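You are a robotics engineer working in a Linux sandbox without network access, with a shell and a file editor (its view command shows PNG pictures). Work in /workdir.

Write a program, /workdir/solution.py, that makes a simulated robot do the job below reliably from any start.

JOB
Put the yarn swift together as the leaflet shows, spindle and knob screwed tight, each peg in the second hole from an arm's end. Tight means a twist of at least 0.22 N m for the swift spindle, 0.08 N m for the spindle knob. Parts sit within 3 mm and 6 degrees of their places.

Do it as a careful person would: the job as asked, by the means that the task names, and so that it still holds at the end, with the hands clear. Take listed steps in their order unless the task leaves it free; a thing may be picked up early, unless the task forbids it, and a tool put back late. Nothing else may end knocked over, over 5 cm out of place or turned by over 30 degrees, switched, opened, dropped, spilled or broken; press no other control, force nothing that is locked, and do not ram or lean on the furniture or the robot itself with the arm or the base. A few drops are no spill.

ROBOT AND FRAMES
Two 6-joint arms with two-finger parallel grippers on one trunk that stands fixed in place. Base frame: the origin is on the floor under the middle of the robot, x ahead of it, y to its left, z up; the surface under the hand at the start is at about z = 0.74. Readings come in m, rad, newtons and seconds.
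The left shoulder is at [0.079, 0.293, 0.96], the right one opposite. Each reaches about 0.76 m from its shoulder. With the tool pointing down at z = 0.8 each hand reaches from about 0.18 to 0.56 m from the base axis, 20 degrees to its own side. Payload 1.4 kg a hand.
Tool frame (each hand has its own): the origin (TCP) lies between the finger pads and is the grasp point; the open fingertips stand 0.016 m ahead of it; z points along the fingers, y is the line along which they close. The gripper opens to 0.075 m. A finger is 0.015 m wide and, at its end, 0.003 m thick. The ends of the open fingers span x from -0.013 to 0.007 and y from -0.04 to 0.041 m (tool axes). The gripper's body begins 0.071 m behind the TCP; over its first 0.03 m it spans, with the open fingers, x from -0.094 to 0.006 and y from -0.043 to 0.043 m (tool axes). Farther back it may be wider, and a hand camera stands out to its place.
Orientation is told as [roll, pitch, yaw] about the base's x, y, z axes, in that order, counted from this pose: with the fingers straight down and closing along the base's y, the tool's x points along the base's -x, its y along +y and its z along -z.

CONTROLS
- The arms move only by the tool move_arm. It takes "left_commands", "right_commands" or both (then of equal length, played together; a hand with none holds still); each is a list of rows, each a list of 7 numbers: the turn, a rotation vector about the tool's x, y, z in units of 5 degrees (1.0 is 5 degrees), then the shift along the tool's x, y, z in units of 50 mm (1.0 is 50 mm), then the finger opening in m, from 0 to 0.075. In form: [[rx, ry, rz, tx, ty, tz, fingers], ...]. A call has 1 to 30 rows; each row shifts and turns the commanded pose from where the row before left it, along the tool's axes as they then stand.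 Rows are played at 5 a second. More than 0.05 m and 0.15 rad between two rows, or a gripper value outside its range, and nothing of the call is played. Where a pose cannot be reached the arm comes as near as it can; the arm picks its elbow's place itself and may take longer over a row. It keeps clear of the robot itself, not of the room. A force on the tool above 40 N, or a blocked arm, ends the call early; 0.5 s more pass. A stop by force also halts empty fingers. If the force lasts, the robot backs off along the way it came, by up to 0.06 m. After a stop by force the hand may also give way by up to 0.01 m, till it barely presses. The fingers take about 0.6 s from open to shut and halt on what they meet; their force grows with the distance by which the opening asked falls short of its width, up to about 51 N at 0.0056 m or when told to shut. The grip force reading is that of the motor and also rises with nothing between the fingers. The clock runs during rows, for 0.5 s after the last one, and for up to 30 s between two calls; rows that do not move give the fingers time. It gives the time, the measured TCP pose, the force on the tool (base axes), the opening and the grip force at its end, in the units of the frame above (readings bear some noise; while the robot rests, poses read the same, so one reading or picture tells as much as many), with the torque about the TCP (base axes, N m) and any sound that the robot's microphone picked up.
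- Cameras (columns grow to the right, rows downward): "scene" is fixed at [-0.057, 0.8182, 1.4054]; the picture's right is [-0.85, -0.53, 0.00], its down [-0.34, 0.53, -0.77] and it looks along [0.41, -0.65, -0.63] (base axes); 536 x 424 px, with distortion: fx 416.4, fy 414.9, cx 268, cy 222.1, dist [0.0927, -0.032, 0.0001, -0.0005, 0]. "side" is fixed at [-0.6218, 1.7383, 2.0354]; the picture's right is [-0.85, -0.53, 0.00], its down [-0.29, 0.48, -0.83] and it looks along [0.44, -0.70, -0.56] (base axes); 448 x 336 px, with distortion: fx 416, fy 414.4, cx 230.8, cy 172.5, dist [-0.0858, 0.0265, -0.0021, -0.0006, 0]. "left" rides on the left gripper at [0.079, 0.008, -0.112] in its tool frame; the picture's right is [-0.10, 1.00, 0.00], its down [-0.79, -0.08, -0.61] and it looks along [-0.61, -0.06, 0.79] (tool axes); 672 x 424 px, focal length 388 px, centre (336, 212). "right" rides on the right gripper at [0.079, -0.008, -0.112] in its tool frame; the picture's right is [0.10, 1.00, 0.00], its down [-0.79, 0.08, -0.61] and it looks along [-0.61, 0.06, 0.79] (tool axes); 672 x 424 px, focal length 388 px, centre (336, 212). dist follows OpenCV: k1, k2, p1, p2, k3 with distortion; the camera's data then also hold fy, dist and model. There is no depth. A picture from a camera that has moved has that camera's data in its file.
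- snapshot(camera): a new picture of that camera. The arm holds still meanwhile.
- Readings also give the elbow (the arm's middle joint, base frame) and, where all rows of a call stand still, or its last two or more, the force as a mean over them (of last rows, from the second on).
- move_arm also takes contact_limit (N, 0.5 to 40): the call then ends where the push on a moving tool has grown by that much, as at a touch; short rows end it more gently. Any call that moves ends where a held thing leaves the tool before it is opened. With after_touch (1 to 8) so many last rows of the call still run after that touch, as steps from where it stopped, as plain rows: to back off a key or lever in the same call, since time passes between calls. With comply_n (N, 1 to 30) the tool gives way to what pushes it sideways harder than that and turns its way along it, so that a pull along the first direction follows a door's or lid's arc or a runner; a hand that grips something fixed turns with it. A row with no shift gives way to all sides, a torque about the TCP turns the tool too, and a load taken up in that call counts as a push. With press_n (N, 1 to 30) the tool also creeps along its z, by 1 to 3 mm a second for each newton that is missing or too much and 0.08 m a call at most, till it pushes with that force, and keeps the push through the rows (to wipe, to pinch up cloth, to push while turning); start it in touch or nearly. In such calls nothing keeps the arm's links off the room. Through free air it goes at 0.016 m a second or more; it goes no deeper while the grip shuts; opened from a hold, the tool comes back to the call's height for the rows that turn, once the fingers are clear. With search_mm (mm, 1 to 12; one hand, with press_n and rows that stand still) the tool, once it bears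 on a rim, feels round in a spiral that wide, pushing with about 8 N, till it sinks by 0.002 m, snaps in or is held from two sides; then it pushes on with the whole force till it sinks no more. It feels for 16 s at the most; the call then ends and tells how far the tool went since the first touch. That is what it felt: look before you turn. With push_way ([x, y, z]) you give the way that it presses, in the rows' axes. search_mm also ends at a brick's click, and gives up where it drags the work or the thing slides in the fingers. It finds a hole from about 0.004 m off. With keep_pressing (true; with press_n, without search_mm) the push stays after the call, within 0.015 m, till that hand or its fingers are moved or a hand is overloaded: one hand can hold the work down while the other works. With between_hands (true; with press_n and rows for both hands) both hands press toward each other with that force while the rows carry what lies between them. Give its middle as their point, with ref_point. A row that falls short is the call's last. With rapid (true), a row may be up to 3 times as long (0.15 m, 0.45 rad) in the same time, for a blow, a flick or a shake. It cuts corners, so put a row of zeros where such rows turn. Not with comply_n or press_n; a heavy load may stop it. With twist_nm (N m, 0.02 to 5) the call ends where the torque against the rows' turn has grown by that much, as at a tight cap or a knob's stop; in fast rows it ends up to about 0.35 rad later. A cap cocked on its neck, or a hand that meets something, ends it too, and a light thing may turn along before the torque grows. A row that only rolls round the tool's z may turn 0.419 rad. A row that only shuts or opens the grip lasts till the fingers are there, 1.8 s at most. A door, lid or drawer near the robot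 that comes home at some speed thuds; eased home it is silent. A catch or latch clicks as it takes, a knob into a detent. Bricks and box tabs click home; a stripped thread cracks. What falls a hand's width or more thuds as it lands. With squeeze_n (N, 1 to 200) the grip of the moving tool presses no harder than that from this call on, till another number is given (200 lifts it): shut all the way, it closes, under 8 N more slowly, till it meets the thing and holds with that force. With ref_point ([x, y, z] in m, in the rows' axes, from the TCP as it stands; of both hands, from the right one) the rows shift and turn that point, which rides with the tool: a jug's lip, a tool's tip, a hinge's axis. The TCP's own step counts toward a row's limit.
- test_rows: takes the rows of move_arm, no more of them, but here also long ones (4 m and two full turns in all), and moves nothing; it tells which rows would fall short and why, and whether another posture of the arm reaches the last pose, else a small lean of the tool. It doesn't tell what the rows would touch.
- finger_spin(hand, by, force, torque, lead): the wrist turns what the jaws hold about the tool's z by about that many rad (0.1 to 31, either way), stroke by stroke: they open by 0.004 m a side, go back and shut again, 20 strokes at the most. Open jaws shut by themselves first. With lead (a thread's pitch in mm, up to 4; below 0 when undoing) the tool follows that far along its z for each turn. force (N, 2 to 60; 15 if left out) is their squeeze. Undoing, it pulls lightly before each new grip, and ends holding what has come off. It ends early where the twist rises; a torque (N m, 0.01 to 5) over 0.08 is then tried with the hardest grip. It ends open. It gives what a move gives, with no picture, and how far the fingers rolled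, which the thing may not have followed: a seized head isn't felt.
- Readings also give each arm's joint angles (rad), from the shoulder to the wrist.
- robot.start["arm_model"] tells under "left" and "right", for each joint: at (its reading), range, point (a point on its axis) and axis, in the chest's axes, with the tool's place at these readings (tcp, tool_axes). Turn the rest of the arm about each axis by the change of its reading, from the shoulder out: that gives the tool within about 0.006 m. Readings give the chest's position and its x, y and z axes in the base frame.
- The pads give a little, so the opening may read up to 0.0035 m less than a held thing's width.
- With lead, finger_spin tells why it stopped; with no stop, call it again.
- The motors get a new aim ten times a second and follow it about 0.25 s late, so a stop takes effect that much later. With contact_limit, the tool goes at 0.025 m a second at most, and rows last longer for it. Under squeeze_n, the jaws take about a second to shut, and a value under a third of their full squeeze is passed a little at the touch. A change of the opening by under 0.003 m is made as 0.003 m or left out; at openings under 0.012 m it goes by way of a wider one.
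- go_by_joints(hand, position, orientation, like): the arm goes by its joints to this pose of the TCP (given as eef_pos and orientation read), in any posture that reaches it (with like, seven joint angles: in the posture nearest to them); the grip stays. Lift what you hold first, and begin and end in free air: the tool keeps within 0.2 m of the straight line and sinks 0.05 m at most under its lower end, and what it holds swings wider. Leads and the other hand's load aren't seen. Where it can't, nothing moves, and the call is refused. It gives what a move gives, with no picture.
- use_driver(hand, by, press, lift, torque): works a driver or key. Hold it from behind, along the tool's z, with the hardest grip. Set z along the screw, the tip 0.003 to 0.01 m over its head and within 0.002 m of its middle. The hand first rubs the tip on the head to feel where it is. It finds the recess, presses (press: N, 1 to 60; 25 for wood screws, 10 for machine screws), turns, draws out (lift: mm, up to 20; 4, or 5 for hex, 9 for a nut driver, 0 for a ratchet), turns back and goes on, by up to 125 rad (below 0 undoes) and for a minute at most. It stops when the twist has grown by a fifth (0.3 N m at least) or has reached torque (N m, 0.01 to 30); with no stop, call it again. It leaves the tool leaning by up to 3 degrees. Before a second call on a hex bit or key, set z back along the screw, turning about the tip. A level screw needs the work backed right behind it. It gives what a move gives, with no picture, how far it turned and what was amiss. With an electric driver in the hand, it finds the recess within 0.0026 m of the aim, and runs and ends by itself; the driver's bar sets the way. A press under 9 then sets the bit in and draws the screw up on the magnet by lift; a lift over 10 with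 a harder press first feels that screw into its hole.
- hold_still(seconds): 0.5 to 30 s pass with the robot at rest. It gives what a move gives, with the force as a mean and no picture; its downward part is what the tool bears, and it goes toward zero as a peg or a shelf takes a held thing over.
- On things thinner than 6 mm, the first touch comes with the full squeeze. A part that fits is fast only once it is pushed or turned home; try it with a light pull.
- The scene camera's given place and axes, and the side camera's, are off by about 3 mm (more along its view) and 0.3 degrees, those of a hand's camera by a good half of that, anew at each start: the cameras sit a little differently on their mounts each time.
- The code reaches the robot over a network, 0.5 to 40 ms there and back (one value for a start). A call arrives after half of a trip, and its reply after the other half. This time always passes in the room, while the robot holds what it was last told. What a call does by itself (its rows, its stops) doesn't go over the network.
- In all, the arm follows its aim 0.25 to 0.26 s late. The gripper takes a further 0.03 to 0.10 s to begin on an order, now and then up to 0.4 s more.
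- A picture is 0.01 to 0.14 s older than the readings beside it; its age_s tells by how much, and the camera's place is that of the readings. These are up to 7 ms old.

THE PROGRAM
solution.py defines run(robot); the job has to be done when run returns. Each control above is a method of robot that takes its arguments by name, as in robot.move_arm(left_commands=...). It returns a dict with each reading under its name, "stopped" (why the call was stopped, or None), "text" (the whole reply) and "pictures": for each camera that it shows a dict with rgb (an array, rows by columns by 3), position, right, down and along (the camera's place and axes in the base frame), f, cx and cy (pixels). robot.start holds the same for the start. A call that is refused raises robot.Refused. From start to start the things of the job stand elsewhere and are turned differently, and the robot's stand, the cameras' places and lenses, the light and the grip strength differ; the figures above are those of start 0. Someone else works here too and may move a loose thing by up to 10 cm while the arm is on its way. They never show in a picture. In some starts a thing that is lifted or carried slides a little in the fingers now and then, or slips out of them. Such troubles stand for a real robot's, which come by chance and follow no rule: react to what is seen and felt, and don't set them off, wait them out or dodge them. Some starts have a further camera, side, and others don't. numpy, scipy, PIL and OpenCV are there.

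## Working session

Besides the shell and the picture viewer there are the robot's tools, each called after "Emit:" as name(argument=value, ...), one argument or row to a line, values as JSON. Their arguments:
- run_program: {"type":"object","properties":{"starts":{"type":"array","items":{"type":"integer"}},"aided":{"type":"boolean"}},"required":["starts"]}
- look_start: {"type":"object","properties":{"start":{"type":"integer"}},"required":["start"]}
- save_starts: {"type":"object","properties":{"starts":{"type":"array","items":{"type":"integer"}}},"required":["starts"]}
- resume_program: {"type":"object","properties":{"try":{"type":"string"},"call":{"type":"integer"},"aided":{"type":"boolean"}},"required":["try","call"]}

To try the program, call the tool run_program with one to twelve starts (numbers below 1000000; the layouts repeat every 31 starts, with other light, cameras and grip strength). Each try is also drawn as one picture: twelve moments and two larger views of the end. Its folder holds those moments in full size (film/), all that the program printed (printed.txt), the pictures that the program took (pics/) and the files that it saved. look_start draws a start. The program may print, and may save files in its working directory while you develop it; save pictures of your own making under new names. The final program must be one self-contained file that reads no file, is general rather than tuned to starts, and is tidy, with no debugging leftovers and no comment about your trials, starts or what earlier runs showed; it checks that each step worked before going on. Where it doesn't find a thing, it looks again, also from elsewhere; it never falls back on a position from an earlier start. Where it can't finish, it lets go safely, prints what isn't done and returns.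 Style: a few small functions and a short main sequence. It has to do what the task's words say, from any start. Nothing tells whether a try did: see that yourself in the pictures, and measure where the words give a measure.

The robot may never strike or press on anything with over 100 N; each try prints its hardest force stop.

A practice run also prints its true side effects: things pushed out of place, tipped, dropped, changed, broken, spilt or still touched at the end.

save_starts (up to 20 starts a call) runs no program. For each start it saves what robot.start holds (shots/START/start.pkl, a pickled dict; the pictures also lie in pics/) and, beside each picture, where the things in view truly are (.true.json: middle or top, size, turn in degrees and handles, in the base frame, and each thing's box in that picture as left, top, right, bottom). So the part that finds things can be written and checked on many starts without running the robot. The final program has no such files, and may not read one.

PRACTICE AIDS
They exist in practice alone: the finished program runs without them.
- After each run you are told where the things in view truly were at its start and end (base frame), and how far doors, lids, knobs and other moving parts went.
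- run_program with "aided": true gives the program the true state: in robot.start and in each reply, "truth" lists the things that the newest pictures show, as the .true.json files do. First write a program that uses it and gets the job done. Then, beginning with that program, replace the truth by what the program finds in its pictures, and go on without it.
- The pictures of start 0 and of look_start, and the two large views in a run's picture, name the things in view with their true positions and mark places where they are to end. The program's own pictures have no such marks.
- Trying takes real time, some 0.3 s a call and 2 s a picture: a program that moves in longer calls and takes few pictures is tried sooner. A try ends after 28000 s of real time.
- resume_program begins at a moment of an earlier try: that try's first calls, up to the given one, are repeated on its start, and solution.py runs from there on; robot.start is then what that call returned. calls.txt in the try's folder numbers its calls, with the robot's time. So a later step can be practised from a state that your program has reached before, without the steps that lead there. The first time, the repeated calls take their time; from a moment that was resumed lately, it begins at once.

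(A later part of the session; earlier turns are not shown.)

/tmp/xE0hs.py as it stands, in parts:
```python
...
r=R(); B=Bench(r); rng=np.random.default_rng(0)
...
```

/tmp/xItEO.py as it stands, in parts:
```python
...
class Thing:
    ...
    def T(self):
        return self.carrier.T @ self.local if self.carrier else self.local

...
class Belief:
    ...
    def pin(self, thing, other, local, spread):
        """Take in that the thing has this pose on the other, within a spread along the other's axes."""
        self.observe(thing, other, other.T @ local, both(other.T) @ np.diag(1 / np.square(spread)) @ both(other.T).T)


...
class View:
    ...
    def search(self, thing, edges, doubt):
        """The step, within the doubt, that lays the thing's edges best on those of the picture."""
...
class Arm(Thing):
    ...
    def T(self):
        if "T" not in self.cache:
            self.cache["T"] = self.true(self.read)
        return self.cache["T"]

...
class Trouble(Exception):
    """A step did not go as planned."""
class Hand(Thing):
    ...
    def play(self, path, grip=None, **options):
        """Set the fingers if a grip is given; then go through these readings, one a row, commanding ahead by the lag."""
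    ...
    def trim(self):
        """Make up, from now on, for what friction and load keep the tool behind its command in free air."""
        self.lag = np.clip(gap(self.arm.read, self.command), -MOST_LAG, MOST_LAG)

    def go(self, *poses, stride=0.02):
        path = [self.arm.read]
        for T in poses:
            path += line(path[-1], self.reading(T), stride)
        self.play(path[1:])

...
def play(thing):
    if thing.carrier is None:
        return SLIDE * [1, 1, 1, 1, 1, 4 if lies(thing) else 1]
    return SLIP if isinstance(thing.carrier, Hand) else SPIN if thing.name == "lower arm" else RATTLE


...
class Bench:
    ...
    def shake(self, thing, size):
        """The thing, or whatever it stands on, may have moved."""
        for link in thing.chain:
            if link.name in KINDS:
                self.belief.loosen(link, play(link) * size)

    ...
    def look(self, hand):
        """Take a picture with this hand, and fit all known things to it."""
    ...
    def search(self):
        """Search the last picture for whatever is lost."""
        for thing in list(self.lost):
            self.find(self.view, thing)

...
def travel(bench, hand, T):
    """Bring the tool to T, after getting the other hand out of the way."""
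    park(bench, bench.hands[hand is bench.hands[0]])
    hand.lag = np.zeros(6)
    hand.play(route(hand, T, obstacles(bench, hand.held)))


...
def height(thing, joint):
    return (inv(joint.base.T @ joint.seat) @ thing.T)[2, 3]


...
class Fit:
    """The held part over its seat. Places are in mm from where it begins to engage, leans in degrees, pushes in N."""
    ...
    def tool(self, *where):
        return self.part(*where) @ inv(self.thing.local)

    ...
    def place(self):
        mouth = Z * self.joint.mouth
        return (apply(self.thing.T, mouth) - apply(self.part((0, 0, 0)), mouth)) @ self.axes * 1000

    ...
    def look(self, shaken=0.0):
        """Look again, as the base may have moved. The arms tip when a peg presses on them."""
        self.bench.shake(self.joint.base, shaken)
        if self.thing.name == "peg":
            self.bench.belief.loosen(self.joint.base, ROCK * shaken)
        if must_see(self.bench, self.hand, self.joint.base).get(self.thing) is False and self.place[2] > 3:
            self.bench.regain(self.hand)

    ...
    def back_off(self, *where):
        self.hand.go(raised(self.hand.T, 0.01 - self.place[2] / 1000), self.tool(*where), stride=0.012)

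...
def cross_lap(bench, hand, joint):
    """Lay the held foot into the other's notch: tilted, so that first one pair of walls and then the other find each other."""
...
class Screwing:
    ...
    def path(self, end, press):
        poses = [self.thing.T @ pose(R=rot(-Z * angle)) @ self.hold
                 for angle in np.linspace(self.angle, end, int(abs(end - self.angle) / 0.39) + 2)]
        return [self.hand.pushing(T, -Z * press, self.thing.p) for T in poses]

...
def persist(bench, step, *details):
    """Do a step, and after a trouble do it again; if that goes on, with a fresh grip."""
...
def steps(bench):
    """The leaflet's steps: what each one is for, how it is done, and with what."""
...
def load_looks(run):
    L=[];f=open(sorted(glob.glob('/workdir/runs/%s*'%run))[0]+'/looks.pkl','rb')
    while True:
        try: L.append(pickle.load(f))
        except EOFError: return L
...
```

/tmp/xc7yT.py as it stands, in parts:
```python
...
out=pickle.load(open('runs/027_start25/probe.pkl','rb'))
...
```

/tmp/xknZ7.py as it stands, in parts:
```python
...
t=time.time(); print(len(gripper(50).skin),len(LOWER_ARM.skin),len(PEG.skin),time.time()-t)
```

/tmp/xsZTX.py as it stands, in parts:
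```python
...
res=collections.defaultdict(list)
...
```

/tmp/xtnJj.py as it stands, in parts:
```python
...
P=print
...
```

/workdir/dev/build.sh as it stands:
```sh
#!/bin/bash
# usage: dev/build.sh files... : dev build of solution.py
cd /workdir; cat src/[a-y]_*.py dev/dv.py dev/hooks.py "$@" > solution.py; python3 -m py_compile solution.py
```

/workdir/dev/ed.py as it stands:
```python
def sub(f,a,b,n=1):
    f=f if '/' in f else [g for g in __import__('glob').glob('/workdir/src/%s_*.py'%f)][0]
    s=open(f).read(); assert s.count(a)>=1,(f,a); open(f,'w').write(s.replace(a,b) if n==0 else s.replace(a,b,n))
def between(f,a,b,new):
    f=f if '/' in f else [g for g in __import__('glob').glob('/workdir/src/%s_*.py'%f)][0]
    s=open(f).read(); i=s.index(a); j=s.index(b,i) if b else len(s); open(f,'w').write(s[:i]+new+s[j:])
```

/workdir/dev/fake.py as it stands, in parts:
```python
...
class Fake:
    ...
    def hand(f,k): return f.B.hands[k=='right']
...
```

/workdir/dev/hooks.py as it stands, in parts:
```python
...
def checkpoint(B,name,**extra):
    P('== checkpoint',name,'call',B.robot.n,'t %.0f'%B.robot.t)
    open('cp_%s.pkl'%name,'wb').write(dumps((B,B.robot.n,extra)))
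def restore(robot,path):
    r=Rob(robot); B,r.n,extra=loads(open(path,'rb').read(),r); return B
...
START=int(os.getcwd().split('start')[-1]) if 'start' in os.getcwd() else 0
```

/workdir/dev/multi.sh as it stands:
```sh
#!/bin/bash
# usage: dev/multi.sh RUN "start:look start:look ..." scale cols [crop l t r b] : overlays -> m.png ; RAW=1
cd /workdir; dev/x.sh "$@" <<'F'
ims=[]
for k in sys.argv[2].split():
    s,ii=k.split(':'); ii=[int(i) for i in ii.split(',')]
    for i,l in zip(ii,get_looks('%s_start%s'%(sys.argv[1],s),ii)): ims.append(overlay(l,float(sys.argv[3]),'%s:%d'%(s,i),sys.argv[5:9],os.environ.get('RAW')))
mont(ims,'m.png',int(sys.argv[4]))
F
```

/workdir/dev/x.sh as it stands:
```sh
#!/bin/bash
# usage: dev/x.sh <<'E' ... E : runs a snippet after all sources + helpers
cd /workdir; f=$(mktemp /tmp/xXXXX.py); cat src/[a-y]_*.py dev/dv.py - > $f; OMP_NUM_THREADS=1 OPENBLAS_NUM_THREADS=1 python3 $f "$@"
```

```bash
cd /workdir && sed -n 95,167p src/b_shapes.py; grep -n 'checkpoint\|TROUBLE' runs/035_start363/log.txt | head -30
```

```text
    shape = Shape().prism(outline, w).box((-l, -w, low), (-n, w, h)).box((n, -w, low), (l, w, h))
    shape.box((-l, -w, low if notch_up else floor), (l, w, floor if notch_up else h))
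    for x, radius in holes:
        shape.hole(x, 0, floor if notch_up and x == 0 else h, radius, 1)
    return shape


def without_notch(shape):
    """What a bar and its twin have in common."""
    common = copy.copy(shape)
    common.edges = shape.edges[np.abs(shape.edges[:, 0]) > 0.03]
    return common


ARM_HOLES = [(x, 0.004) for x in (0, -0.18, -0.14, -0.1, 0.1, 0.14, 0.18)]
LOWER_FOOT = bar(0.28, 0.044, 0.024, True, 0.0015, 0.003, [(0, 0.00675)])
UPPER_FOOT = bar(0.28, 0.044, 0.024, False, 0.0015, 0.003, [(0, 0.00435)])
LOWER_ARM = bar(0.4, 0.032, 0.016, True, 0, 0, ARM_HOLES)
UPPER_ARM = bar(0.4, 0.032, 0.016, False, 0, 0, ARM_HOLES)
ANY_FOOT, ANY_ARM = without_notch(UPPER_FOOT), without_notch(UPPER_ARM)
RING = Shape().lathe([(0.01485, -0.005), (0.01535, 0.005)]).hole(0, 0, 0.005, 0.004, 1)
KNOB = Shape().lathe([(0.011, -0.0115), (0.0155, -0.0063), (0.0155, 0.007), (0.012, 0.0118)], 0.001)
KNOB.hole(0, 0, -0.0115, 0.004, -1)
SPINDLE = Shape().lathe([(0.003, -0.045), (0.0039, -0.044), (0.0039, -0.025), (0.017, -0.025), (0.017, 0.0012),
                         (0.0143, 0.0067), (0.0039, 0.0067), (0.0039, 0.0436), (0.0027, 0.045)], 0.0012)
PEG = Shape().lathe([(0.003, -0.049), (0.00375, -0.048), (0.00375, -0.035), (0.0078, -0.035), (0.0078, -0.0313),
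                     (0.006, -0.023), (0.006, 0.025), (0.0078, 0.033), (0.0078, 0.0475), (0.006, 0.049)])
BLOCK = Shape().prism([(-0.095, -0.014), (0.095, -0.014), (0.095, 0.015), (-0.095, 0.015)], 0.055)
BLOCK.box((-0.095, -0.055, -0.015), (0.095, 0.055, 0.015))
STAND = Shape(0.004).box((-0.09, -0.432, 0.8), (0.164, 0.432, 0.85)).box((-0.09, -0.04, 0.8), (-0.01, 0.04, 1.5))
STAND.box((0.01, 0.25, 0.8), (0.11, 0.35, 1.0)).box((0.01, -0.35, 0.8), (0.11, -0.25, 1.0))
LEAFLET = Shape(0.008)
for share in np.linspace(0, 0.9, 10):
    LEAFLET.hull([(x, y, z) for y in (-0.212, 0.212) for k in (share, share + 0.1)
                  for x, z in ((0.1365 * k, 0.265 * k), (0.1365 * k + 0.01, 0))])
PAGE = np.array([(0.045, -0.21, 0.087), (0, -0.21, 0), (0, 0.21, 0), (0.045, 0.21, 0.087)])
for a, b, out in zip(PAGE, PAGE[1:], (-Y, unit([-0.1365, 0, -0.265]), Y)):
    front = unit([-0.265, 0, 0.1365])
    LEAFLET.edge(a, b, unit(front + out / 20), unit(out / 20 - front), SMOOTH, roughness=0.002)

FINGER = [(x, y, 0.0165) for x in (-0.004, 0.007) for y in (0, 0.002)] + [(0.008, 0.007, -0.015), (-0.022, 0.006, -0.015),
                                                                          (-0.022, 0, -0.015), (0.008, 0, -0.015)]
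KNUCKLE = FINGER[4:] + [(x, y, z) for x in (-0.055, 0.009) for y in (0, 0.023) for z in (-0.055, -0.072)]


@functools.cache
def gripper(millimetres):
    """A hand at this opening, in its tool frame: body, motor, wrist, camera and fingers."""
    shape = Shape(0.002).box((-0.099, -0.043, -0.101), (0.008, 0.043, -0.064))
    shape.box((-0.08, -0.035, -0.27), (-0.008, 0.035, -0.1)).box((-0.01, -0.015, -0.17), (0.066, 0.015, -0.125))
    shape.box((0.064, -0.024, -0.142), (0.107, 0.024, -0.113))
    for side in (-1, 1):
        for piece in (FINGER, KNUCKLE):
            shape.hull((np.array(piece) + Y * millimetres / 2000) * [1, side, 1])
    return shape


FINGER_OUTLINE = [  # mm, in the left hand's tool frame, fully open
    (8.9, -38.3, 9.0, 8.8, -42.8, -15.2), (9.0, -44.0, -19.0, 8.6, -59.6, -54.9), (8.6, -60.1, -57.4, 8.8, -60.0, -62.4),
    (-43.2, -36.3, -44.0, -6.0, -36.0, 9.0), (-2.1, -37.0, 13.6, 4.5, -37.1, 14.0), (7.5, -36.9, 12.0, 7.5, -38.4, 12.3),
    (8.7, 43.6, -14.1, 8.8, 39.6, 8.0), (8.7, 57.3, -47.8, 8.9, 44.8, -18.5), (8.9, 59.1, -71.2, 8.7, 59.2, -56.0),
    (-8.1, 37.6, 13.7, -39.2, 38.5, -28.8), (1.8, 38.5, 18.3, -4.9, 38.3, 17.5), (7.7, 39.4, 12.0, 7.7, 38.0, 12.2),
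    (8.5, 25.0, -65.5, 8.8, 7.3, -65.6)]


def finger_outline(sign):
    """The open fingers as the hand's own camera sees them; the right hand is the left one's mirror image."""
    shape, mirror = Shape(radius=1.0), np.array([1, sign, 1])
    for a, b in np.reshape(FINGER_OUTLINE, (-1, 2, 3)) / 1000:
        sight = unit(np.array([0.079, 0.008, -0.112]) - a)
        out = unit(np.cross(b - a, sight))
        shape.edge(a * mirror, b * mirror, unit(out + sight) * mirror, unit(out - sight) * mirror, SMOOTH)
    return shape
40:== checkpoint survey call 15 t 39
75:== checkpoint step1 call 46 t 83
124:TROUBLE mount the feet do not go into each other
125:== checkpoint trouble_84 call 84 t 131
165:TROUBLE mount the feet do not go into each other
166:== checkpoint trouble_114 call 114 t 167
206:TROUBLE mount the feet do not go into each other
207:== checkpoint trouble_144 call 144 t 202
264:TROUBLE mount the feet do not go into each other
265:== checkpoint trouble_190 call 190 t 258
297:TROUBLE mount the lower foot is not where it was
298:== checkpoint trouble_214 call 214 t 286
347:TROUBLE mount the feet do not go into each other
348:== checkpoint trouble_253 call 253 t 352
381:== checkpoint step2 call 280 t 386
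417:== checkpoint step3 call 305 t 420
550:== checkpoint step4 call 385 t 532
598:== checkpoint step5 call 418 t 576
634:TROUBLE mount the left arm was stopped: stopped in row 7 (left hand): the force on the tool passed its limit at 46 N (the readings are from after the stop); the commanded pose is now the measured one
635:== checkpoint trouble_443 call 443 t 609
672:TROUBLE mount the left arm was stopped: it fell short
673:== checkpoint trouble_472 call 472 t 648
707:TROUBLE mount the left arm was stopped: it fell short
708:== checkpoint trouble_499 call 499 t 688
741:TROUBLE mount the left arm was stopped: it fell short
742:== checkpoint trouble_525 call 525 t 727
776:TROUBLE mount the left arm was stopped: it fell short
777:== checkpoint trouble_552 call 552 t 764
781:TROUBLE mount the left arm was stopped: stopped in row 11 (left hand): the held thing left the tool; the commanded pose is now the measured one
782:== checkpoint trouble_555 call 555 t 771
```

```bash
cd /workdir && PYTHONPATH=dev python3 - <<'E'
from ed import *
between('j','def cross_lap','def plug','''def cross_lap(bench, hand, joint):
    """Lay the held foot into the other's notch: tilted, so that first one pair of walls and then the other find each other.

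    The lower foot tends to slide along, so each try goes farther beyond its wall.
    """
    fit = Fit(bench, hand, joint)
    travel(bench, hand, fit.tool((4, -26, 17), (7, 0)))
    for attempt, v in enumerate((2, 5, 8, 5)):
        fit.look(2 * (attempt > 0))
        hand.trim()
        hand.go(fit.tool((4, -12, 8), (7, 0)))
        fit.look()
        hand.trim()
        fit.play([(4, -12, 3), (7, 0)], [(4, -12, -2.5), (7, 0)], [(2, -12, -2.5), (7, 0)],
                 [(0, -12, -2.5), (7, 0), (-1, 0, 0)], [(0, -12, -5), (4, 3), (-1, 0, -0.5)],
                 [(0, -12, -8), (1, 6), (-1, 0, -1)], [(0, -11, -11), (0, 10), (-0.5, 0, -1)],
                 [(0, -10, -12), (0, 11), (0, 0, -1)])
        P('>> lap1', fit.place.round(1))  #D
        if fit.place[2] < -5:
            fit.play([(0, -5, -12), (0, 11), (0, 0.7, -0.5)], [(0, v / 2, -12), (0, 11), (0, 1.4, -0.5)],
                     [(0, v, -13), (0, 11), (0, 2, -0.5)], [(0, v, -14), (0, 7), (0, 2, -1)],
                     [(0, v, -16), (0, 3), (0, 2, -2)], [(0, v, -19), (0, 0), (0, 1.5, -3)],
                     [(0, v, -21), (0, 0), (0, 0, -5)], [(0, v, -21), (0, 0), (0, 0, -1)])
            bench.shake(joint.base, 5 + v / 2)
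            if fit.place[2] < -15:
                bench.belief.pin(fit.thing, joint.base, fit.seat, [0.0007, 0.0007, 1, 1, 1, 0.01])
            bench.look(hand)
            P('>> lap2', fit.place.round(1))  #D
            if height(fit.thing, joint) < 0.003:
                return
        fit.back_off((4, -26, 17), (7, 0))
    raise Trouble("the feet do not go into each other")


''')
E
cat > dev/res.sh <<'E'
#!/bin/bash
# usage: dev/res.sh RUN_startS cp first last : dev build that goes on from that checkpoint with steps first..last-1; prints the call number
cd /workdir; cat > /tmp/res_extra.py <<X
def run(robot):
    B=restore(robot,'/workdir/runs/$1/cp_$2.pkl')
    for k,step in list(enumerate(steps(B)))[$3:$4]:
        try: persist(B,*step[1:])
        except Trouble: print('FAILED',step[0]); return
        checkpoint(B,'step%d'%(k+1))
    persist(B,stow)
X
dev/build.sh /tmp/res_extra.py $5; grep "checkpoint $2 " runs/$1/log.txt
E
chmod +x dev/res.sh; dev/res.sh 035_start363 step1 1 2
```

```text
== checkpoint step1 call 46 t 83
```

Emit:
resume_program(
  try="035_start363",
  call=46,
  aided=true,
)

```text
start 363: the program ran to its end; ended at 129 s after 35 calls; force stops 0; side effects: none; picture: runs/036_start363/film.png
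truly, at the start (base frame, m): lower swift foot middle [0.489, 0.273, 0.752], turned -1.0 degrees; upper swift foot middle [0.508, 0.505, 0.752], turned 144.0 degrees; bearing ring middle [0.235, 0.166, 0.745], turned -32.0 degrees; swift arm middle [0.297, 0.531, 0.748], turned -94.0 degrees; swift arm middle [0.329, 0.031, 0.748], turned -81.0 degrees; yarn peg middle [0.456, -0.015, 0.805], turned -76.0 degrees; yarn peg middle [0.51, -0.002, 0.805], turned -76.0 degrees; yarn peg middle [0.469, -0.068, 0.805], turned -76.0 degrees; yarn peg middle [0.523, -0.055, 0.805], turned -76.0 degrees; swift spindle middle [0.543, 0.159, 0.757], turned 152.0 degrees; spindle knob middle [0.477, 0.186, 0.751], turned -76.0 degrees; red t-shirt middle [0.445, -0.57, 0.742], its own corners (two of the hem, then the upper outer ends) [[0.227, -0.437, 0.742], [0.254, -0.737, 0.743], [0.566, -0.79, 0.743], [0.525, -0.331, 0.743]], the middle of its top edge [0.624, -0.554, 0.742], 100% lying open; peg block middle [0.48, 0.006, 0.755], turned -76.0 degrees
truly, at the end (base frame, m): lower swift foot middle [0.385, 0.284, 0.752], turned -91.0 degrees; upper swift foot middle [0.385, 0.284, 0.752], turned 179.0 degrees; bearing ring middle [0.235, 0.166, 0.745], turned -32.0 degrees; swift arm middle [0.297, 0.531, 0.748], turned -94.0 degrees; swift arm middle [0.328, 0.031, 0.748], turned -81.0 degrees; yarn peg middle [0.456, -0.015, 0.805], turned -76.0 degrees; yarn peg middle [0.51, -0.002, 0.805], turned -76.0 degrees; yarn peg middle [0.469, -0.068, 0.805], turned -76.0 degrees; yarn peg middle [0.523, -0.055, 0.805], turned -76.0 degrees; swift spindle middle [0.543, 0.159, 0.757], turned 152.0 degrees; spindle knob middle [0.499, 0.41, 0.752], turned -123.0 degrees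; red t-shirt middle [0.445, -0.57, 0.742], its own corners (two of the hem, then the upper outer ends) [[0.227, -0.437, 0.742], [0.254, -0.737, 0.743], [0.566, -0.79, 0.743], [0.525, -0.331, 0.743]], the middle of its top edge [0.624, -0.554, 0.742], 100% lying open
```

```bash
cd /workdir; grep -v 'look ' runs/036_start363/log.txt | cut -c1-170 | sed -n 5,50p
```

```text
   #52 89.5s l 1r  [0.5364, 0.4887, 0.7643] F [-1.3, -1.1, 0.7] M [0.03, 0.0, -0.04] g 0.0644 0 
   #53 90.3s l 1r  [0.5378, 0.4892, 0.7647] F [2.5, 0.3, -0.2] M [0.03, -0.02, -0.01] g 0.0644 0 
   #54 91.6s l 1r  [0.5377, 0.4893, 0.7638] F [-1.1, -0.1, 0.7] M [-0.02, -0.05, 0.01] g 0.0437 59 
   #55 93.0s l 4r  [0.5331, 0.4859, 0.7867] F [0.5, 0.3, -2.6] M [-0.02, -0.09, -0.01] g 0.0437 59 
>> fit upper foot left 0.3 [0.12 0.55 2.07 0.18 1.61 0.11]
   #57 97.1s l 14r  [0.4372, 0.2295, 0.7956] F [-0.3, 0.1, -1.1] M [0.0, -0.02, -0.05] g 0.0437 60 
   #59 98.2s l 1r  [0.4334, 0.2453, 0.7873] F [1.6, 0.2, -2.0] M [-0.01, -0.05, -0.01] g 0.0437 59 
   #61 101.2s l 8r  [0.4302, 0.2505, 0.7719] F [1.7, -0.8, 2.2] M [-0.05, 0.23, 0.0] g 0.0437 59 
>> lap1 [ -0.3  -9.3 -12.3]
   #62 103.4s l 8r  [0.4294, 0.2606, 0.773] F [0.1, 0.6, 7.3] M [-0.16, 0.16, -0.04] g 0.0437 59 
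>> lap2 [  1.2   2.6 -10.7]
   #64 105.6s l 5r  [0.4292, 0.2316, 0.791] F [-3.6, -0.6, -0.8] M [0.01, -0.11, 0.01] g 0.0437 59 
   #66 107.2s l 1r  [0.4331, 0.2474, 0.7887] F [2.2, -0.3, -2.1] M [-0.01, -0.04, 0.04] g 0.0437 59 
   #68 110.2s l 8r  [0.4267, 0.2575, 0.7721] F [-0.3, 0.0, -1.7] M [0.0, -0.05, 0.04] g 0.0437 59 
>> lap1 [ -0.8  -6.6 -11.6]
   #69 112.4s l 8r  [0.4271, 0.2694, 0.7723] F [-2.3, 0.6, 7.4] M [-0.21, 0.13, -0.05] g 0.0437 59 
>> lap2 [  0.9   6.7 -10.5]
   #71 114.8s l 5r  [0.4295, 0.2391, 0.7937] F [-3.1, 0.7, -2.5] M [0.0, -0.12, -0.06] g 0.0437 59 
   #73 116.1s l 1r  [0.4305, 0.254, 0.7882] F [0.6, -0.5, -0.8] M [0.02, -0.05, 0.01] g 0.0437 59 
   #75 119.0s l 8r  [0.4241, 0.2632, 0.7764] F [0.4, -0.7, -0.8] M [0.01, -0.03, -0.01] g 0.0437 59 
>> lap1 [-1.  -9.1 -7.4]
   #76 121.2s l 8r  [0.4221, 0.2817, 0.7645] F [-1.8, 0.4, 0.5] M [0.01, -0.27, -0.04] g 0.0437 60 
>> lap2 [  0.5   0.1 -18.6]
   #78 123.2s l 1r  [0.4216, 0.2821, 0.7646] F [-0.3, 0.8, -0.3] M [-0.01, -0.04, -0.04] g 0.0576 0 
   #79 124.5s l 4r  [0.4195, 0.2825, 0.8083] F [-1.0, -0.1, -0.9] M [-0.01, -0.03, -0.03] g 0.0576 0 
>> upper foot left off [0.1 0.  0.1] tilt [0.  0.1] yaw -0.0 true [0.385, 0.284, 0.752] y179 est-true [-13.1  -0.1  -0.3]
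== checkpoint step2 call 80 t 124
   #81 129.1s l 15r  [0.17, 0.571, 0.9519] F [0.4, -1.4, -0.4] M [0.08, 0.01, 0.02] g 0.0576 0 
```

```bash
cd /workdir && grep 'look \|lap' runs/036_start363/log.txt | cut -c1-170; grep 'site' runs/035_start363/log.txt; dev/x.sh <<'E'
for l in load_looks('036_start363'):
    print([ (t['name'][:5],t['centre'],t['yaw']) for t in l['truth'] if 'foot' in t['name']], [(n,T[:3,3].round(4).tolist()) for n,T in l['things'] if 'foot' in n])
E
dev/multi.sh 036 "363:5,6,8,9,11,12" 1 3
```

```text
 look 0 left Ufoot knob spindle block
 look 1 left Ufoot knob spindle
 look 2 left Ufoot spindle(0,-0,1|0.1) knob
 look 3 left Lfoot Ufoot block knob
 look 4 left Lfoot Ufoot block knob
>> lap1 [ -0.3  -9.3 -12.3]
 look 5 left Lfoot(-2,0,-1|0.3) Ufoot block(-1,-0,-1|0.1) knob
>> lap2 [  1.2   2.6 -10.7]
 look 6 left Lfoot(-1,4,0|0.1) Ufoot block(1,0,0|0.1) knob
 look 7 left Lfoot Ufoot block knob
>> lap1 [ -0.8  -6.6 -11.6]
 look 8 left Lfoot(-2,1,-1|0.6) Ufoot knob block(-1,-0,-1|0.2)
>> lap2 [  0.9   6.7 -10.5]
 look 9 left Lfoot(-1,7,0|0.1) Ufoot block knob
 look 10 left Lfoot(0,1,0|0.3) Ufoot block knob
>> lap1 [-1.  -9.1 -7.4]
 look 11 left Lfoot(-1,0,-0|0.8) Ufoot knob(0,-1,-0|0.1) block
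>> lap2 [  0.5   0.1 -18.6]
 look 12 left Lfoot Ufoot(0,1,-1|0.1) block knob
>> site 3.8 907 [0.38 0.26] 90
[('lower', [0.394, 0.26, 0.752], -90.0), ('upper', [0.508, 0.505, 0.752], 144.0)] [('lower foot', [0.3807, 0.2598, 0.752]), ('upper foot', [0.4954, 0.5043, 0.7517])]
[('lower', [0.394, 0.26, 0.752], -90.0), ('upper', [0.508, 0.505, 0.752], 144.0)] [('lower foot', [0.3807, 0.2598, 0.752]), ('upper foot', [0.4955, 0.5043, 0.7517])]
[('lower', [0.394, 0.26, 0.752], -90.0), ('upper', [0.503, 0.502, 0.774], 144.0)] [('lower foot', [0.3807, 0.2598, 0.752]), ('upper foot', [0.4908, 0.5014, 0.7741])]
[('lower', [0.394, 0.26, 0.752], -90.0), ('upper', [0.4, 0.233, 0.79], 179.0)] [('lower foot', [0.3806, 0.2597, 0.752]), ('upper foot', [0.3874, 0.2327, 0.7895])]
[('lower', [0.394, 0.26, 0.752], -90.0), ('upper', [0.396, 0.248, 0.782], 180.0)] [('lower foot', [0.3806, 0.2597, 0.7519]), ('upper foot', [0.3834, 0.2473, 0.7814])]
[('lower', [0.392, 0.263, 0.752], -90.0), ('upper', [0.393, 0.263, 0.763], 180.0)] [('lower foot', [0.379, 0.2597, 0.7519]), ('upper foot', [0.3802, 0.2623, 0.7622])]
[('lower', [0.391, 0.263, 0.752], -90.0), ('upper', [0.393, 0.234, 0.786], 180.0)] [('lower foot', [0.3778, 0.2633, 0.7519]), ('upper foot', [0.3796, 0.2343, 0.785])]
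[('lower', [0.391, 0.263, 0.752], -90.0), ('upper', [0.395, 0.249, 0.783], 180.0)] [('lower foot', [0.3777, 0.2633, 0.7519]), ('upper foot', [0.3831, 0.2492, 0.7822])]
[('lower', [0.39, 0.272, 0.752], -91.0), ('upper', [0.39, 0.271, 0.763], 179.0)] [('lower foot', [0.3767, 0.264, 0.7517]), ('upper foot', [0.3776, 0.2706, 0.7622])]
[('lower', [0.389, 0.272, 0.752], -91.0), ('upper', [0.393, 0.243, 0.789], 179.0)] [('lower foot', [0.3753, 0.271, 0.7519]), ('upper foot', [0.3799, 0.242, 0.7883])]
[('lower', [0.389, 0.272, 0.752], -91.0), ('upper', [0.393, 0.256, 0.783], 179.0)] [('lower foot', [0.3754, 0.2713, 0.7519]), ('upper foot', [0.3805, 0.2559, 0.7822])]
[('lower', [0.385, 0.284, 0.752], -91.0), ('upper', [0.385, 0.284, 0.754], 179.0)] [('lower foot', [0.3716, 0.2832, 0.7517]), ('upper foot', [0.372, 0.2833, 0.7541])]
[('lower', [0.385, 0.284, 0.752], -91.0), ('upper', [0.385, 0.284, 0.752], 179.0)] [('lower foot', [0.3718, 0.2839, 0.7516]), ('upper foot', [0.3719, 0.2839, 0.7517])]
```

View /workdir/m.png

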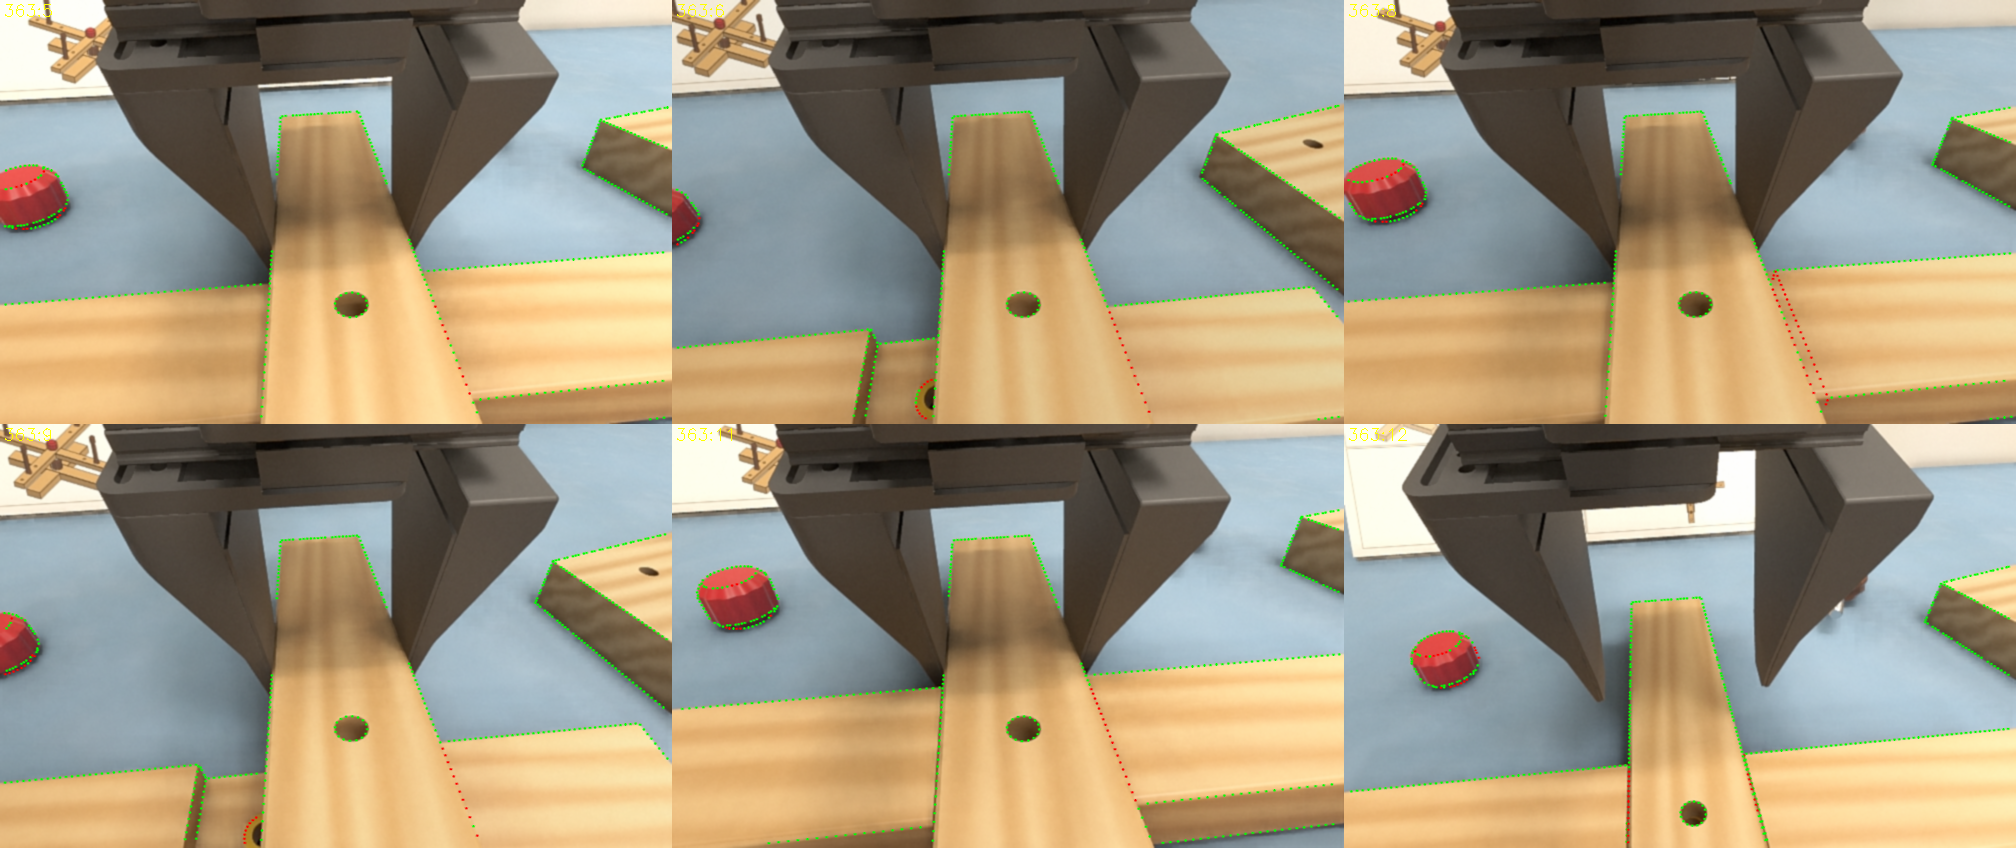

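```bash
cd /workdir && PYTHONPATH=dev python3 - <<'E'
from ed import *
between('j','def cross_lap','def plug','''def cross_lap(bench, hand, joint):
    """Lay the held foot into the other's notch: tilted, so that first one pair of walls and then the other find each other.

    While it slides to the second wall its raised edge has to be just clear of the lower foot; the tries differ in that height.
    """
    fit = Fit(bench, hand, joint)
    travel(bench, hand, fit.tool((4, -26, 17), (7, 0)))
    for attempt, h in enumerate((-10, -8.5, -11.5, -7.5)):
        fit.look(2 * (attempt > 0))
        hand.trim()
        hand.go(fit.tool((4, -12, 8), (7, 0)))
        fit.look()
        hand.trim()
        fit.play([(4, -12, 3), (7, 0)], [(4, -12, -2.5), (7, 0)], [(2, -12, -2.5), (7, 0)],
                 [(0, -12, -2.5), (7, 0), (-1, 0, 0)], [(0, -12, -5), (4, 3), (-1, 0, -0.5)],
                 [(0, -12, -8), (1, 6), (-1, 0, -1)], [(0, -11, h), (0, 10), (-0.5, 0, -1)], [(0, -10, h), (0, 11)])
        P('>> lap1', h, fit.place.round(1))  #D
        if fit.place[2] < -4:
            h += (h - fit.place[2]) / 2
            fit.play([(0, -5, h), (0, 11), (0, 0.7, 0)], [(0, 0, h), (0, 10), (0, 1.4, 0)], [(0, 1, h), (0, 8), (0, 2, 0)],
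                     [(0, 2, h), (0, 6), (0, 2, 0)], [(0, 2.5, h - 2), (0, 5), (0, 2, -0.5)],
                     [(0, 3, -15), (0, 4), (0, 2, -1.5)], [(0, 3, -19), (0, 1), (0, 1.5, -3)],
                     [(0, 3, -21), (0, 0), (0, 0, -5)], [(0, 3, -21), (0, 0), (0, 0, -1)])
            bench.shake(joint.base, 6)
            if fit.place[2] < -15:
                bench.belief.pin(fit.thing, joint.base, fit.seat, [0.0007, 0.0007, 1, 1, 1, 0.01])
            bench.look(hand)
            P('>> lap2', fit.place.round(1))  #D
            if height(fit.thing, joint) < 0.003:
                return
        fit.back_off((4, -26, 17), (7, 0))
    raise Trouble("the feet do not go into each other")


''')
E
cat > dev/res.sh <<'E'
#!/bin/bash
# usage: dev/res.sh "RUN_startS ..." cp first last [extra.py]: dev build that goes on from that checkpoint with steps first..last-1; prints the call numbers
cd /workdir; cat > /tmp/res_extra.py <<X
def run(robot):
    B=restore(robot,'/workdir/runs/%s/cp_$2.pkl'%[r for r in "$1".split() if r.endswith('start%d'%START)][0])
    for k,step in list(enumerate(steps(B)))[$3:$4]:
        try: persist(B,*step[1:])
        except Trouble: print('FAILED',step[0]); return
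        checkpoint(B,'step%d'%(k+1))
X
dev/build.sh /tmp/res_extra.py $5; for r in $1; do echo $r $(grep "checkpoint $2 " runs/$r/log.txt); done
E
dev/res.sh "035_start363 035_start362 034_start310 034_start328 035_start342 035_start371" step1 1 2
```

```text
035_start363 == checkpoint step1 call 46 t 83
035_start362 == checkpoint step1 call 33 t 82
034_start310 == checkpoint step1 call 54 t 102
034_start328 == checkpoint step1 call 27 t 59
035_start342 == checkpoint step1 call 50 t 102
035_start371 == checkpoint step1 call 51 t 101
```

Emit:
resume_program(
  try="035_start363",
  call=46,
  aided=true,
)

```text
start 363: the program ran to its end; ended at 611 s after 259 calls; force stops 0; side effects: none; picture: runs/037_start363/film.png
truly, at the start (base frame, m): lower swift foot middle [0.489, 0.273, 0.752], turned -1.0 degrees; upper swift foot middle [0.508, 0.505, 0.752], turned 144.0 degrees; bearing ring middle [0.235, 0.166, 0.745], turned -32.0 degrees; swift arm middle [0.297, 0.531, 0.748], turned -94.0 degrees; swift arm middle [0.329, 0.031, 0.748], turned -81.0 degrees; yarn peg middle [0.456, -0.015, 0.805], turned -76.0 degrees; yarn peg middle [0.51, -0.002, 0.805], turned -76.0 degrees; yarn peg middle [0.469, -0.068, 0.805], turned -76.0 degrees; yarn peg middle [0.523, -0.055, 0.805], turned -76.0 degrees; swift spindle middle [0.543, 0.159, 0.757], turned 152.0 degrees; spindle knob middle [0.477, 0.186, 0.751], turned -76.0 degrees; red t-shirt middle [0.445, -0.57, 0.742], its own corners (two of the hem, then the upper outer ends) [[0.227, -0.437, 0.742], [0.254, -0.737, 0.743], [0.566, -0.79, 0.743], [0.525, -0.331, 0.743]], the middle of its top edge [0.624, -0.554, 0.742], 100% lying open; peg block middle [0.48, 0.006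, 0.755], turned -76.0 degrees
truly, at the end (base frame, m): lower swift foot middle [0.394, 0.26, 0.752], turned -90.0 degrees; upper swift foot middle [0.468, 0.369, 0.768], turned 165.0 degrees; bearing ring middle [0.235, 0.166, 0.745], turned -32.0 degrees; swift arm middle [0.297, 0.531, 0.748], turned -94.0 degrees; swift arm middle [0.329, 0.031, 0.748], turned -81.0 degrees; yarn peg middle [0.456, -0.015, 0.805], turned -76.0 degrees; yarn peg middle [0.51, -0.002, 0.805], turned -76.0 degrees; yarn peg middle [0.469, -0.068, 0.805], turned -76.0 degrees; yarn peg middle [0.523, -0.055, 0.805], turned -76.0 degrees; swift spindle middle [0.543, 0.159, 0.757], turned 152.0 degrees; spindle knob middle [0.499, 0.41, 0.752], turned -123.0 degrees; peg block middle [0.48, 0.006, 0.755], turned -76.0 degrees; red t-shirt middle [0.445, -0.57, 0.742], its own corners (two of the hem, then the upper outer ends) [[0.227, -0.437, 0.742], [0.254, -0.737, 0.743], [0.566, -0.79, 0.743], [0.525, -0.331, 0.743]], the middle of its top edge [0.624, -0.554, 0.742], 100% lying open
the left arm was stopped: stopped in row 10 (left hand): the held thing left the tool; the commanded pose is now the measured one; trying again
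the upper foot is not where it was; trying again
the upper foot is not where it was; trying again
the upper foot is not where it was; trying again
the upper foot is not where it was; trying again
the upper foot is not where it was; trying again
the upper foot is nowhere to be seen; trying again
the upper foot is not where it was; trying again
the upper foot is nowhere to be seen; trying again
FAILED crossing the feet
```

```bash
cd /workdir && grep 'look \|TROUB\|found\|PLAN' runs/037_start363/log.txt | cut -c1-150 | head -50; dev/multi.sh 037 "363:3,4,5,6,7,8" 0.9 3
```

```text
PLAN upper foot 1.9 left [0.   0.3  0.04 0.04 0.  ]
 look 0 left Ufoot knob spindle block
 look 1 left Ufoot knob spindle
 look 2 left Ufoot spindle(0,-0,1|0.1) knob
TROUBLE mount the left arm was stopped: stopped in row 10 (left hand): the held thing left the tool; the commanded pose is now the measured one
 look 3 left Lfoot(0,1,-0|0.2) block peg Uarm knob.
   found upper foot [0.457, 0.376, 0.752] 
PLAN upper foot 2.0 left [0.   0.15 0.05 0.04 0.  ]
 look 4 left Ufoot! spindle knob Ufoot!
TROUBLE mount the upper foot is not where it was
 look 5 left Lfoot! Ufoot! block spindle knob Lfoot! Ufoot!
 look 6 left Lfoot! spindle block knob Lfoot!
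 look 7 left Lfoot! spindle(-2,-2,0|0.3) knob block. Lfoot!
 look 8 left knob
   found upper foot [0.454, 0.369, 0.752] 
PLAN upper foot 5.0 left [0.   0.75 0.05 0.04 0.  ]
 look 9 left Ufoot! spindle(-3,-1,-0|0.3) knob Ufoot!
TROUBLE mount the upper foot is not where it was
 look 10 left Lfoot Ufoot! spindle knob block Ufoot!
 look 11 left Lfoot! spindle knob block Lfoot!
 look 12 left Lfoot! spindle knob block. Lfoot!
 look 13 left knob
   found upper foot [0.455, 0.369, 0.752] 
PLAN upper foot 5.4 left [0.   0.15 0.05 0.04 0.  ]
 look 14 left Ufoot! spindle knob Ufoot!
TROUBLE mount the upper foot is not where it was
 look 15 left Lfoot! Ufoot! block(1,1,-1|0.2) spindle knob Lfoot! Ufoot!
 look 16 left Lfoot block spindle knob
 look 17 left Lfoot! spindle(-2,-2,0|0.2) knob block. Lfoot!
 look 18 left knob
 look 19 left Lfoot Uarm spindle block knob
 look 20 left Larm(-1,-0,-0|0.0) Lfoot! ring knob Uarm. Lfoot!
 look 21 left block(1,-0,1|0.2) spindle peg peg peg peg. Lfoot
 look 22 left Lfoot! Uarm(-1,0,-1|0.1) block ring Larm knob. spindle. Lfoot!
 look 23 left block Uarm! peg peg peg spindle Uarm
 look 24 right block(-1,4,-2|0.8) peg(1,-0,-1|0.4) peg peg spindle peg Lfoot
 look 25 right Uarm! block(-6,-5,-6|0.7) peg peg peg spindle ring peg. Lfoot Uarm!
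 look 26 right block Uarm! peg peg Uarm!
 look 27 right block peg.
 look 28 right Uarm! block spindle. peg. Uarm!
 look 29 left Lfoot! knob Lfoot!
 look 30 left 
 look 31 left Lfoot! block(1,-0,0|0.1) knob peg spindle Lfoot!
 look 32 left Larm(-1,-0,-0|0.1) Lfoot! Uarm! block. Lfoot! Uarm!
   found upper foot [0.475, 0.359, 0.752] 
PLAN upper foot 3.9 left [ 0.    0.   -0.05  0.04  0.  ]
 look 33 left Lfoot Ufoot! block knob. Ufoot!
TROUBLE mount the upper foot is not where it was
 look 34 left Lfoot Ufoot! block knob peg spindle. peg. Ufoot!
 look 35 left Lfoot block knob peg spindle. peg.
```

View /workdir/m.png

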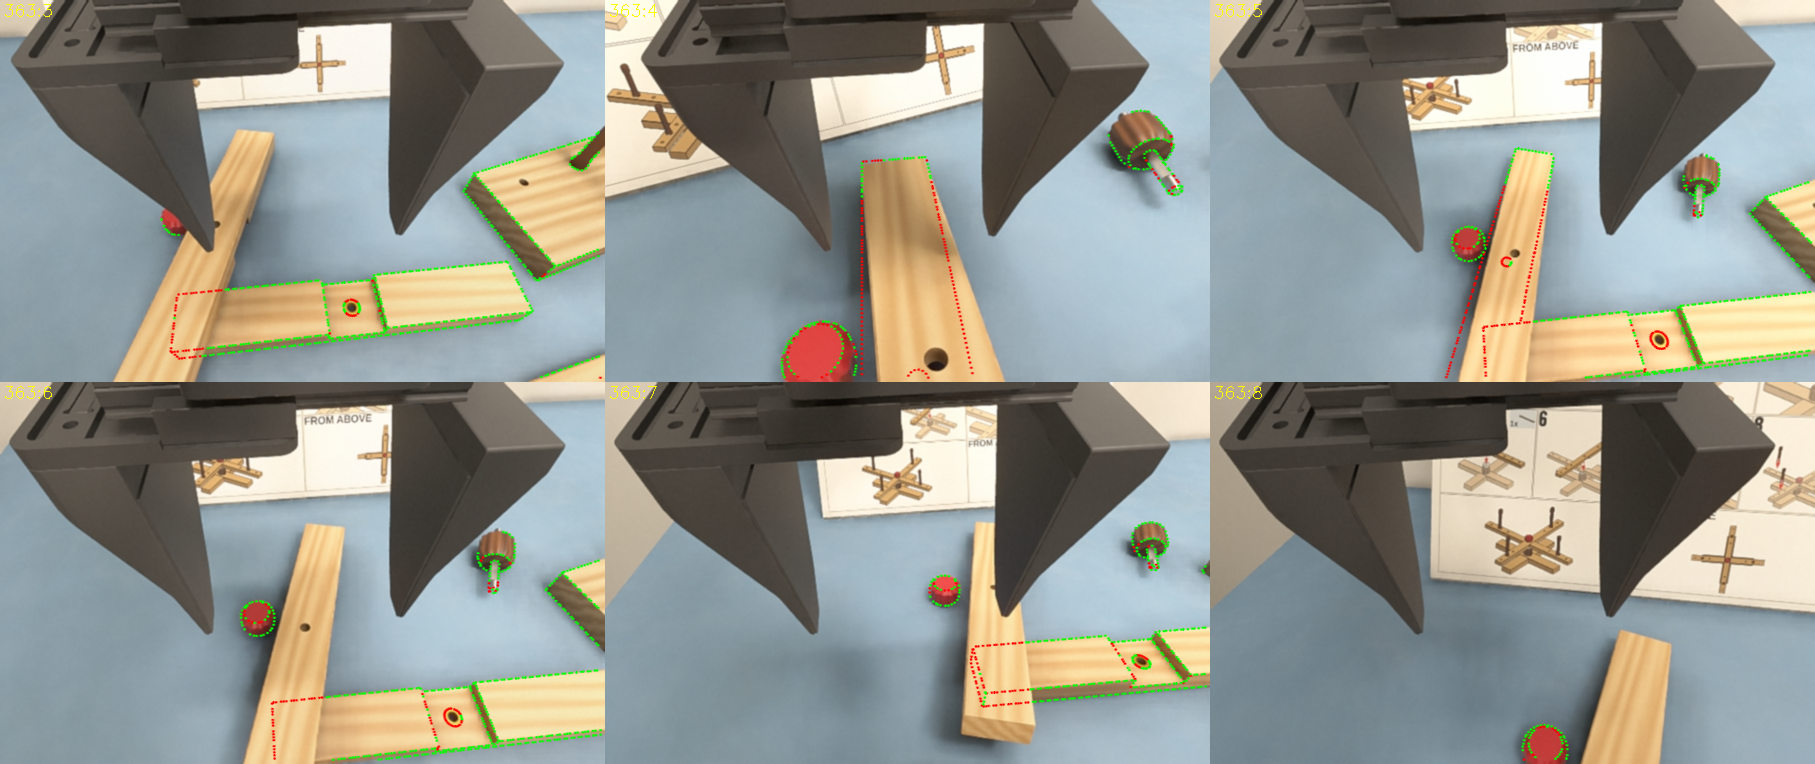

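```bash
cd /workdir && python3 - <<'E'
import glob,re,os
for d in sorted(glob.glob('runs/0[23]*')):
    f=d+'/log.txt'
    if not os.path.exists(f): continue
    L=open(f).read().split('\n'); last=None; out=[]
    for i,l in enumerate(L):
        m=re.match(r'PLAN (relay )?(.*?) [\d.]+ ',l)
        if m: last=m[2]+('*' if m[1] else '')
        if l.startswith('TROUBLE') and ('left the tool' in l or 'slipped' in l):
            pos=[x for x in L[max(0,i-4):i] if x.startswith('   #')]
            z=re.search(r'\[(.*?)\] F',pos[-1])[1] if pos else ''
            fo=[x.strip()[6:] for x in L[i:i+120] if x.startswith('   found')][:1]
            out.append('%s @%s -> %s'%(last,z,fo))
    if out:
        done=open(d+'/printed.txt').read()
        print(d[5:],'OK' if 'is together' in done else '--'); [print('    ',o) for o in out[:5]]
E
ls runs | cut -d_ -f1 | uniq -c | awk '$1>3' | tr '\n' ' '
```

```text
024_start17 OK
     spindle @0.42, 0.1591, 0.8353], 'orientation': [0.024, -0.283, -0.93], 'like': [0.377, 0.466, 0.0, 1.827, 0.593, 1.445, -0.534]} [0.4198, 0.1591, 0.8349 -> ['spindle [0.382, 0.114, 0.757] lying']
025_start27 --
     peg @0.351, 0.0387, 0.8897], 'orientation': [-0.255, -0.057, 1.302], 'like': [0.976, 0.759, 0.0, 1.15, 1.094, 1.792, -0.335]} [0.3502, 0.0391, 0.8893 -> ['peg [0.395, 0.049, 0.748] lying']
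026_start20 OK
     upper foot @0.4275, 0.2571, 0.817], 'orientation': [0.044, -0.208, -0.199], 'like': [0.136, 0.501, 0.0, 1.852, 0.578, 1.6, -0.061]} [0.4276, 0.2575, 0.8171 -> ['upper foot [0.369, 0.281, 0.752]']
026_start30 OK
     lower arm @0.3585, 0.4376, 0.8602], 'orientation': [0.016, -0.307, 1.525], 'like': [-0.405, 0.271, 0.0, 1.986, 0.763, 1.854, 1.105]} [0.3585, 0.4377, 0.86 -> ['lower arm [0.354, 0.475, 0.748]']
026_start8 OK
     lower arm @0.3008, -0.0699, 0.7931], 'orientation': [-0.051, -0.277, -1.018], 'like': [0.976, 0.733, 0.0, 1.576, 0.557, 1.51, -0.042]} [0.3008, -0.0697, 0.7927 -> ['lower arm [0.312, -0.066, 0.748]']
028_start20 --
     lower arm* @0.2023, 0.4425, 0.7915], 'orientation': [-0.014, 0.265, 1.595], 'like': [-1.028, 0.384, 0.0, 2.292, 0.682, 1.417, 0.553]} [0.2022, 0.4424, 0.7913 -> ['lower arm [0.205, 0.332, 0.748]']
034_start312 OK
     upper foot @0.5054, 0.3543, 0.8145], 'orientation': [-0.072, -0.344, 1.063], 'like': [-0.11, 0.672, 0.0, 1.59, 0.616, 1.805, 0.909]} [0.5053, 0.3543, 0.8143 -> ['upper foot [0.498, 0.388, 0.752]']
     upper arm @0.2171, -0.0002, 0.8038], 'orientation': [-0.227, -0.318, -1.538], 'like': [0.981, 0.459, 0.0, 2.0, 0.534, 1.211, -0.565]} [0.2168, -0.0002, 0.8035 -> ['upper arm [0.21, -0.071, 0.748]']
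034_start322 OK
     lower foot @0.4015, 0.1268, 0.792], 'orientation': [-0.012, -0.332, 0.04], 'like': [0.482, 0.517, 0.0, 1.957, 0.372, 1.724, 0.497]} [0.4006, 0.1265, 0.7914 -> ['lower foot [0.395, 0.13, 0.752]']
035_start346 --
     spindle @0.4502, 0.0304, 0.8244], 'orientation': [0.026, -0.15, -0.843], 'like': [0.623, 0.935, 0.0, 1.066, 0.988, 1.564, -0.218]} [0.4502, 0.0313, 0.8242 -> []
035_start363 --
     lower arm @0.4699, 0.4155, 0.9391], 'orientation': [-0.023, -0.897, 0.464], 'like': [-0.227, 0.061, 0.0, 2.157, 0.038, 1.733, 0.15]} [0.4699, 0.4151, 0.9395 -> ['lower arm [0.689, 0.41, 0.748]']
035_start367 --
     upper foot @0.4452, 0.4507, 0.8197], 'orientation': [0.066, -0.164, -0.079], 'like': [-0.332, 0.658, 0.0, 1.583, 0.723, 1.567, -0.405]} [0.4449, 0.4512, 0.8193 -> ['upper foot [0.394, 0.474, 0.752]']
037_start363 --
     upper foot @0.4785, 0.292, 0.8208], 'orientation': [-0.019, -0.209, -0.176], 'like': [0.016, 0.661, 0.0, 1.571, 0.705, 1.518, -0.157]} [0.4782, 0.292, 0.8203 -> ['upper foot [0.457, 0.376, 0.752]']
      4 011       6 012       8 013       4 014       8 015       4 016       6 017       8 018       7 020       5 021      12 023      12 024      12 025      12 026       7 028       7 029       5 030       4 031       6 032      12 033      12 034      12 035 
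```

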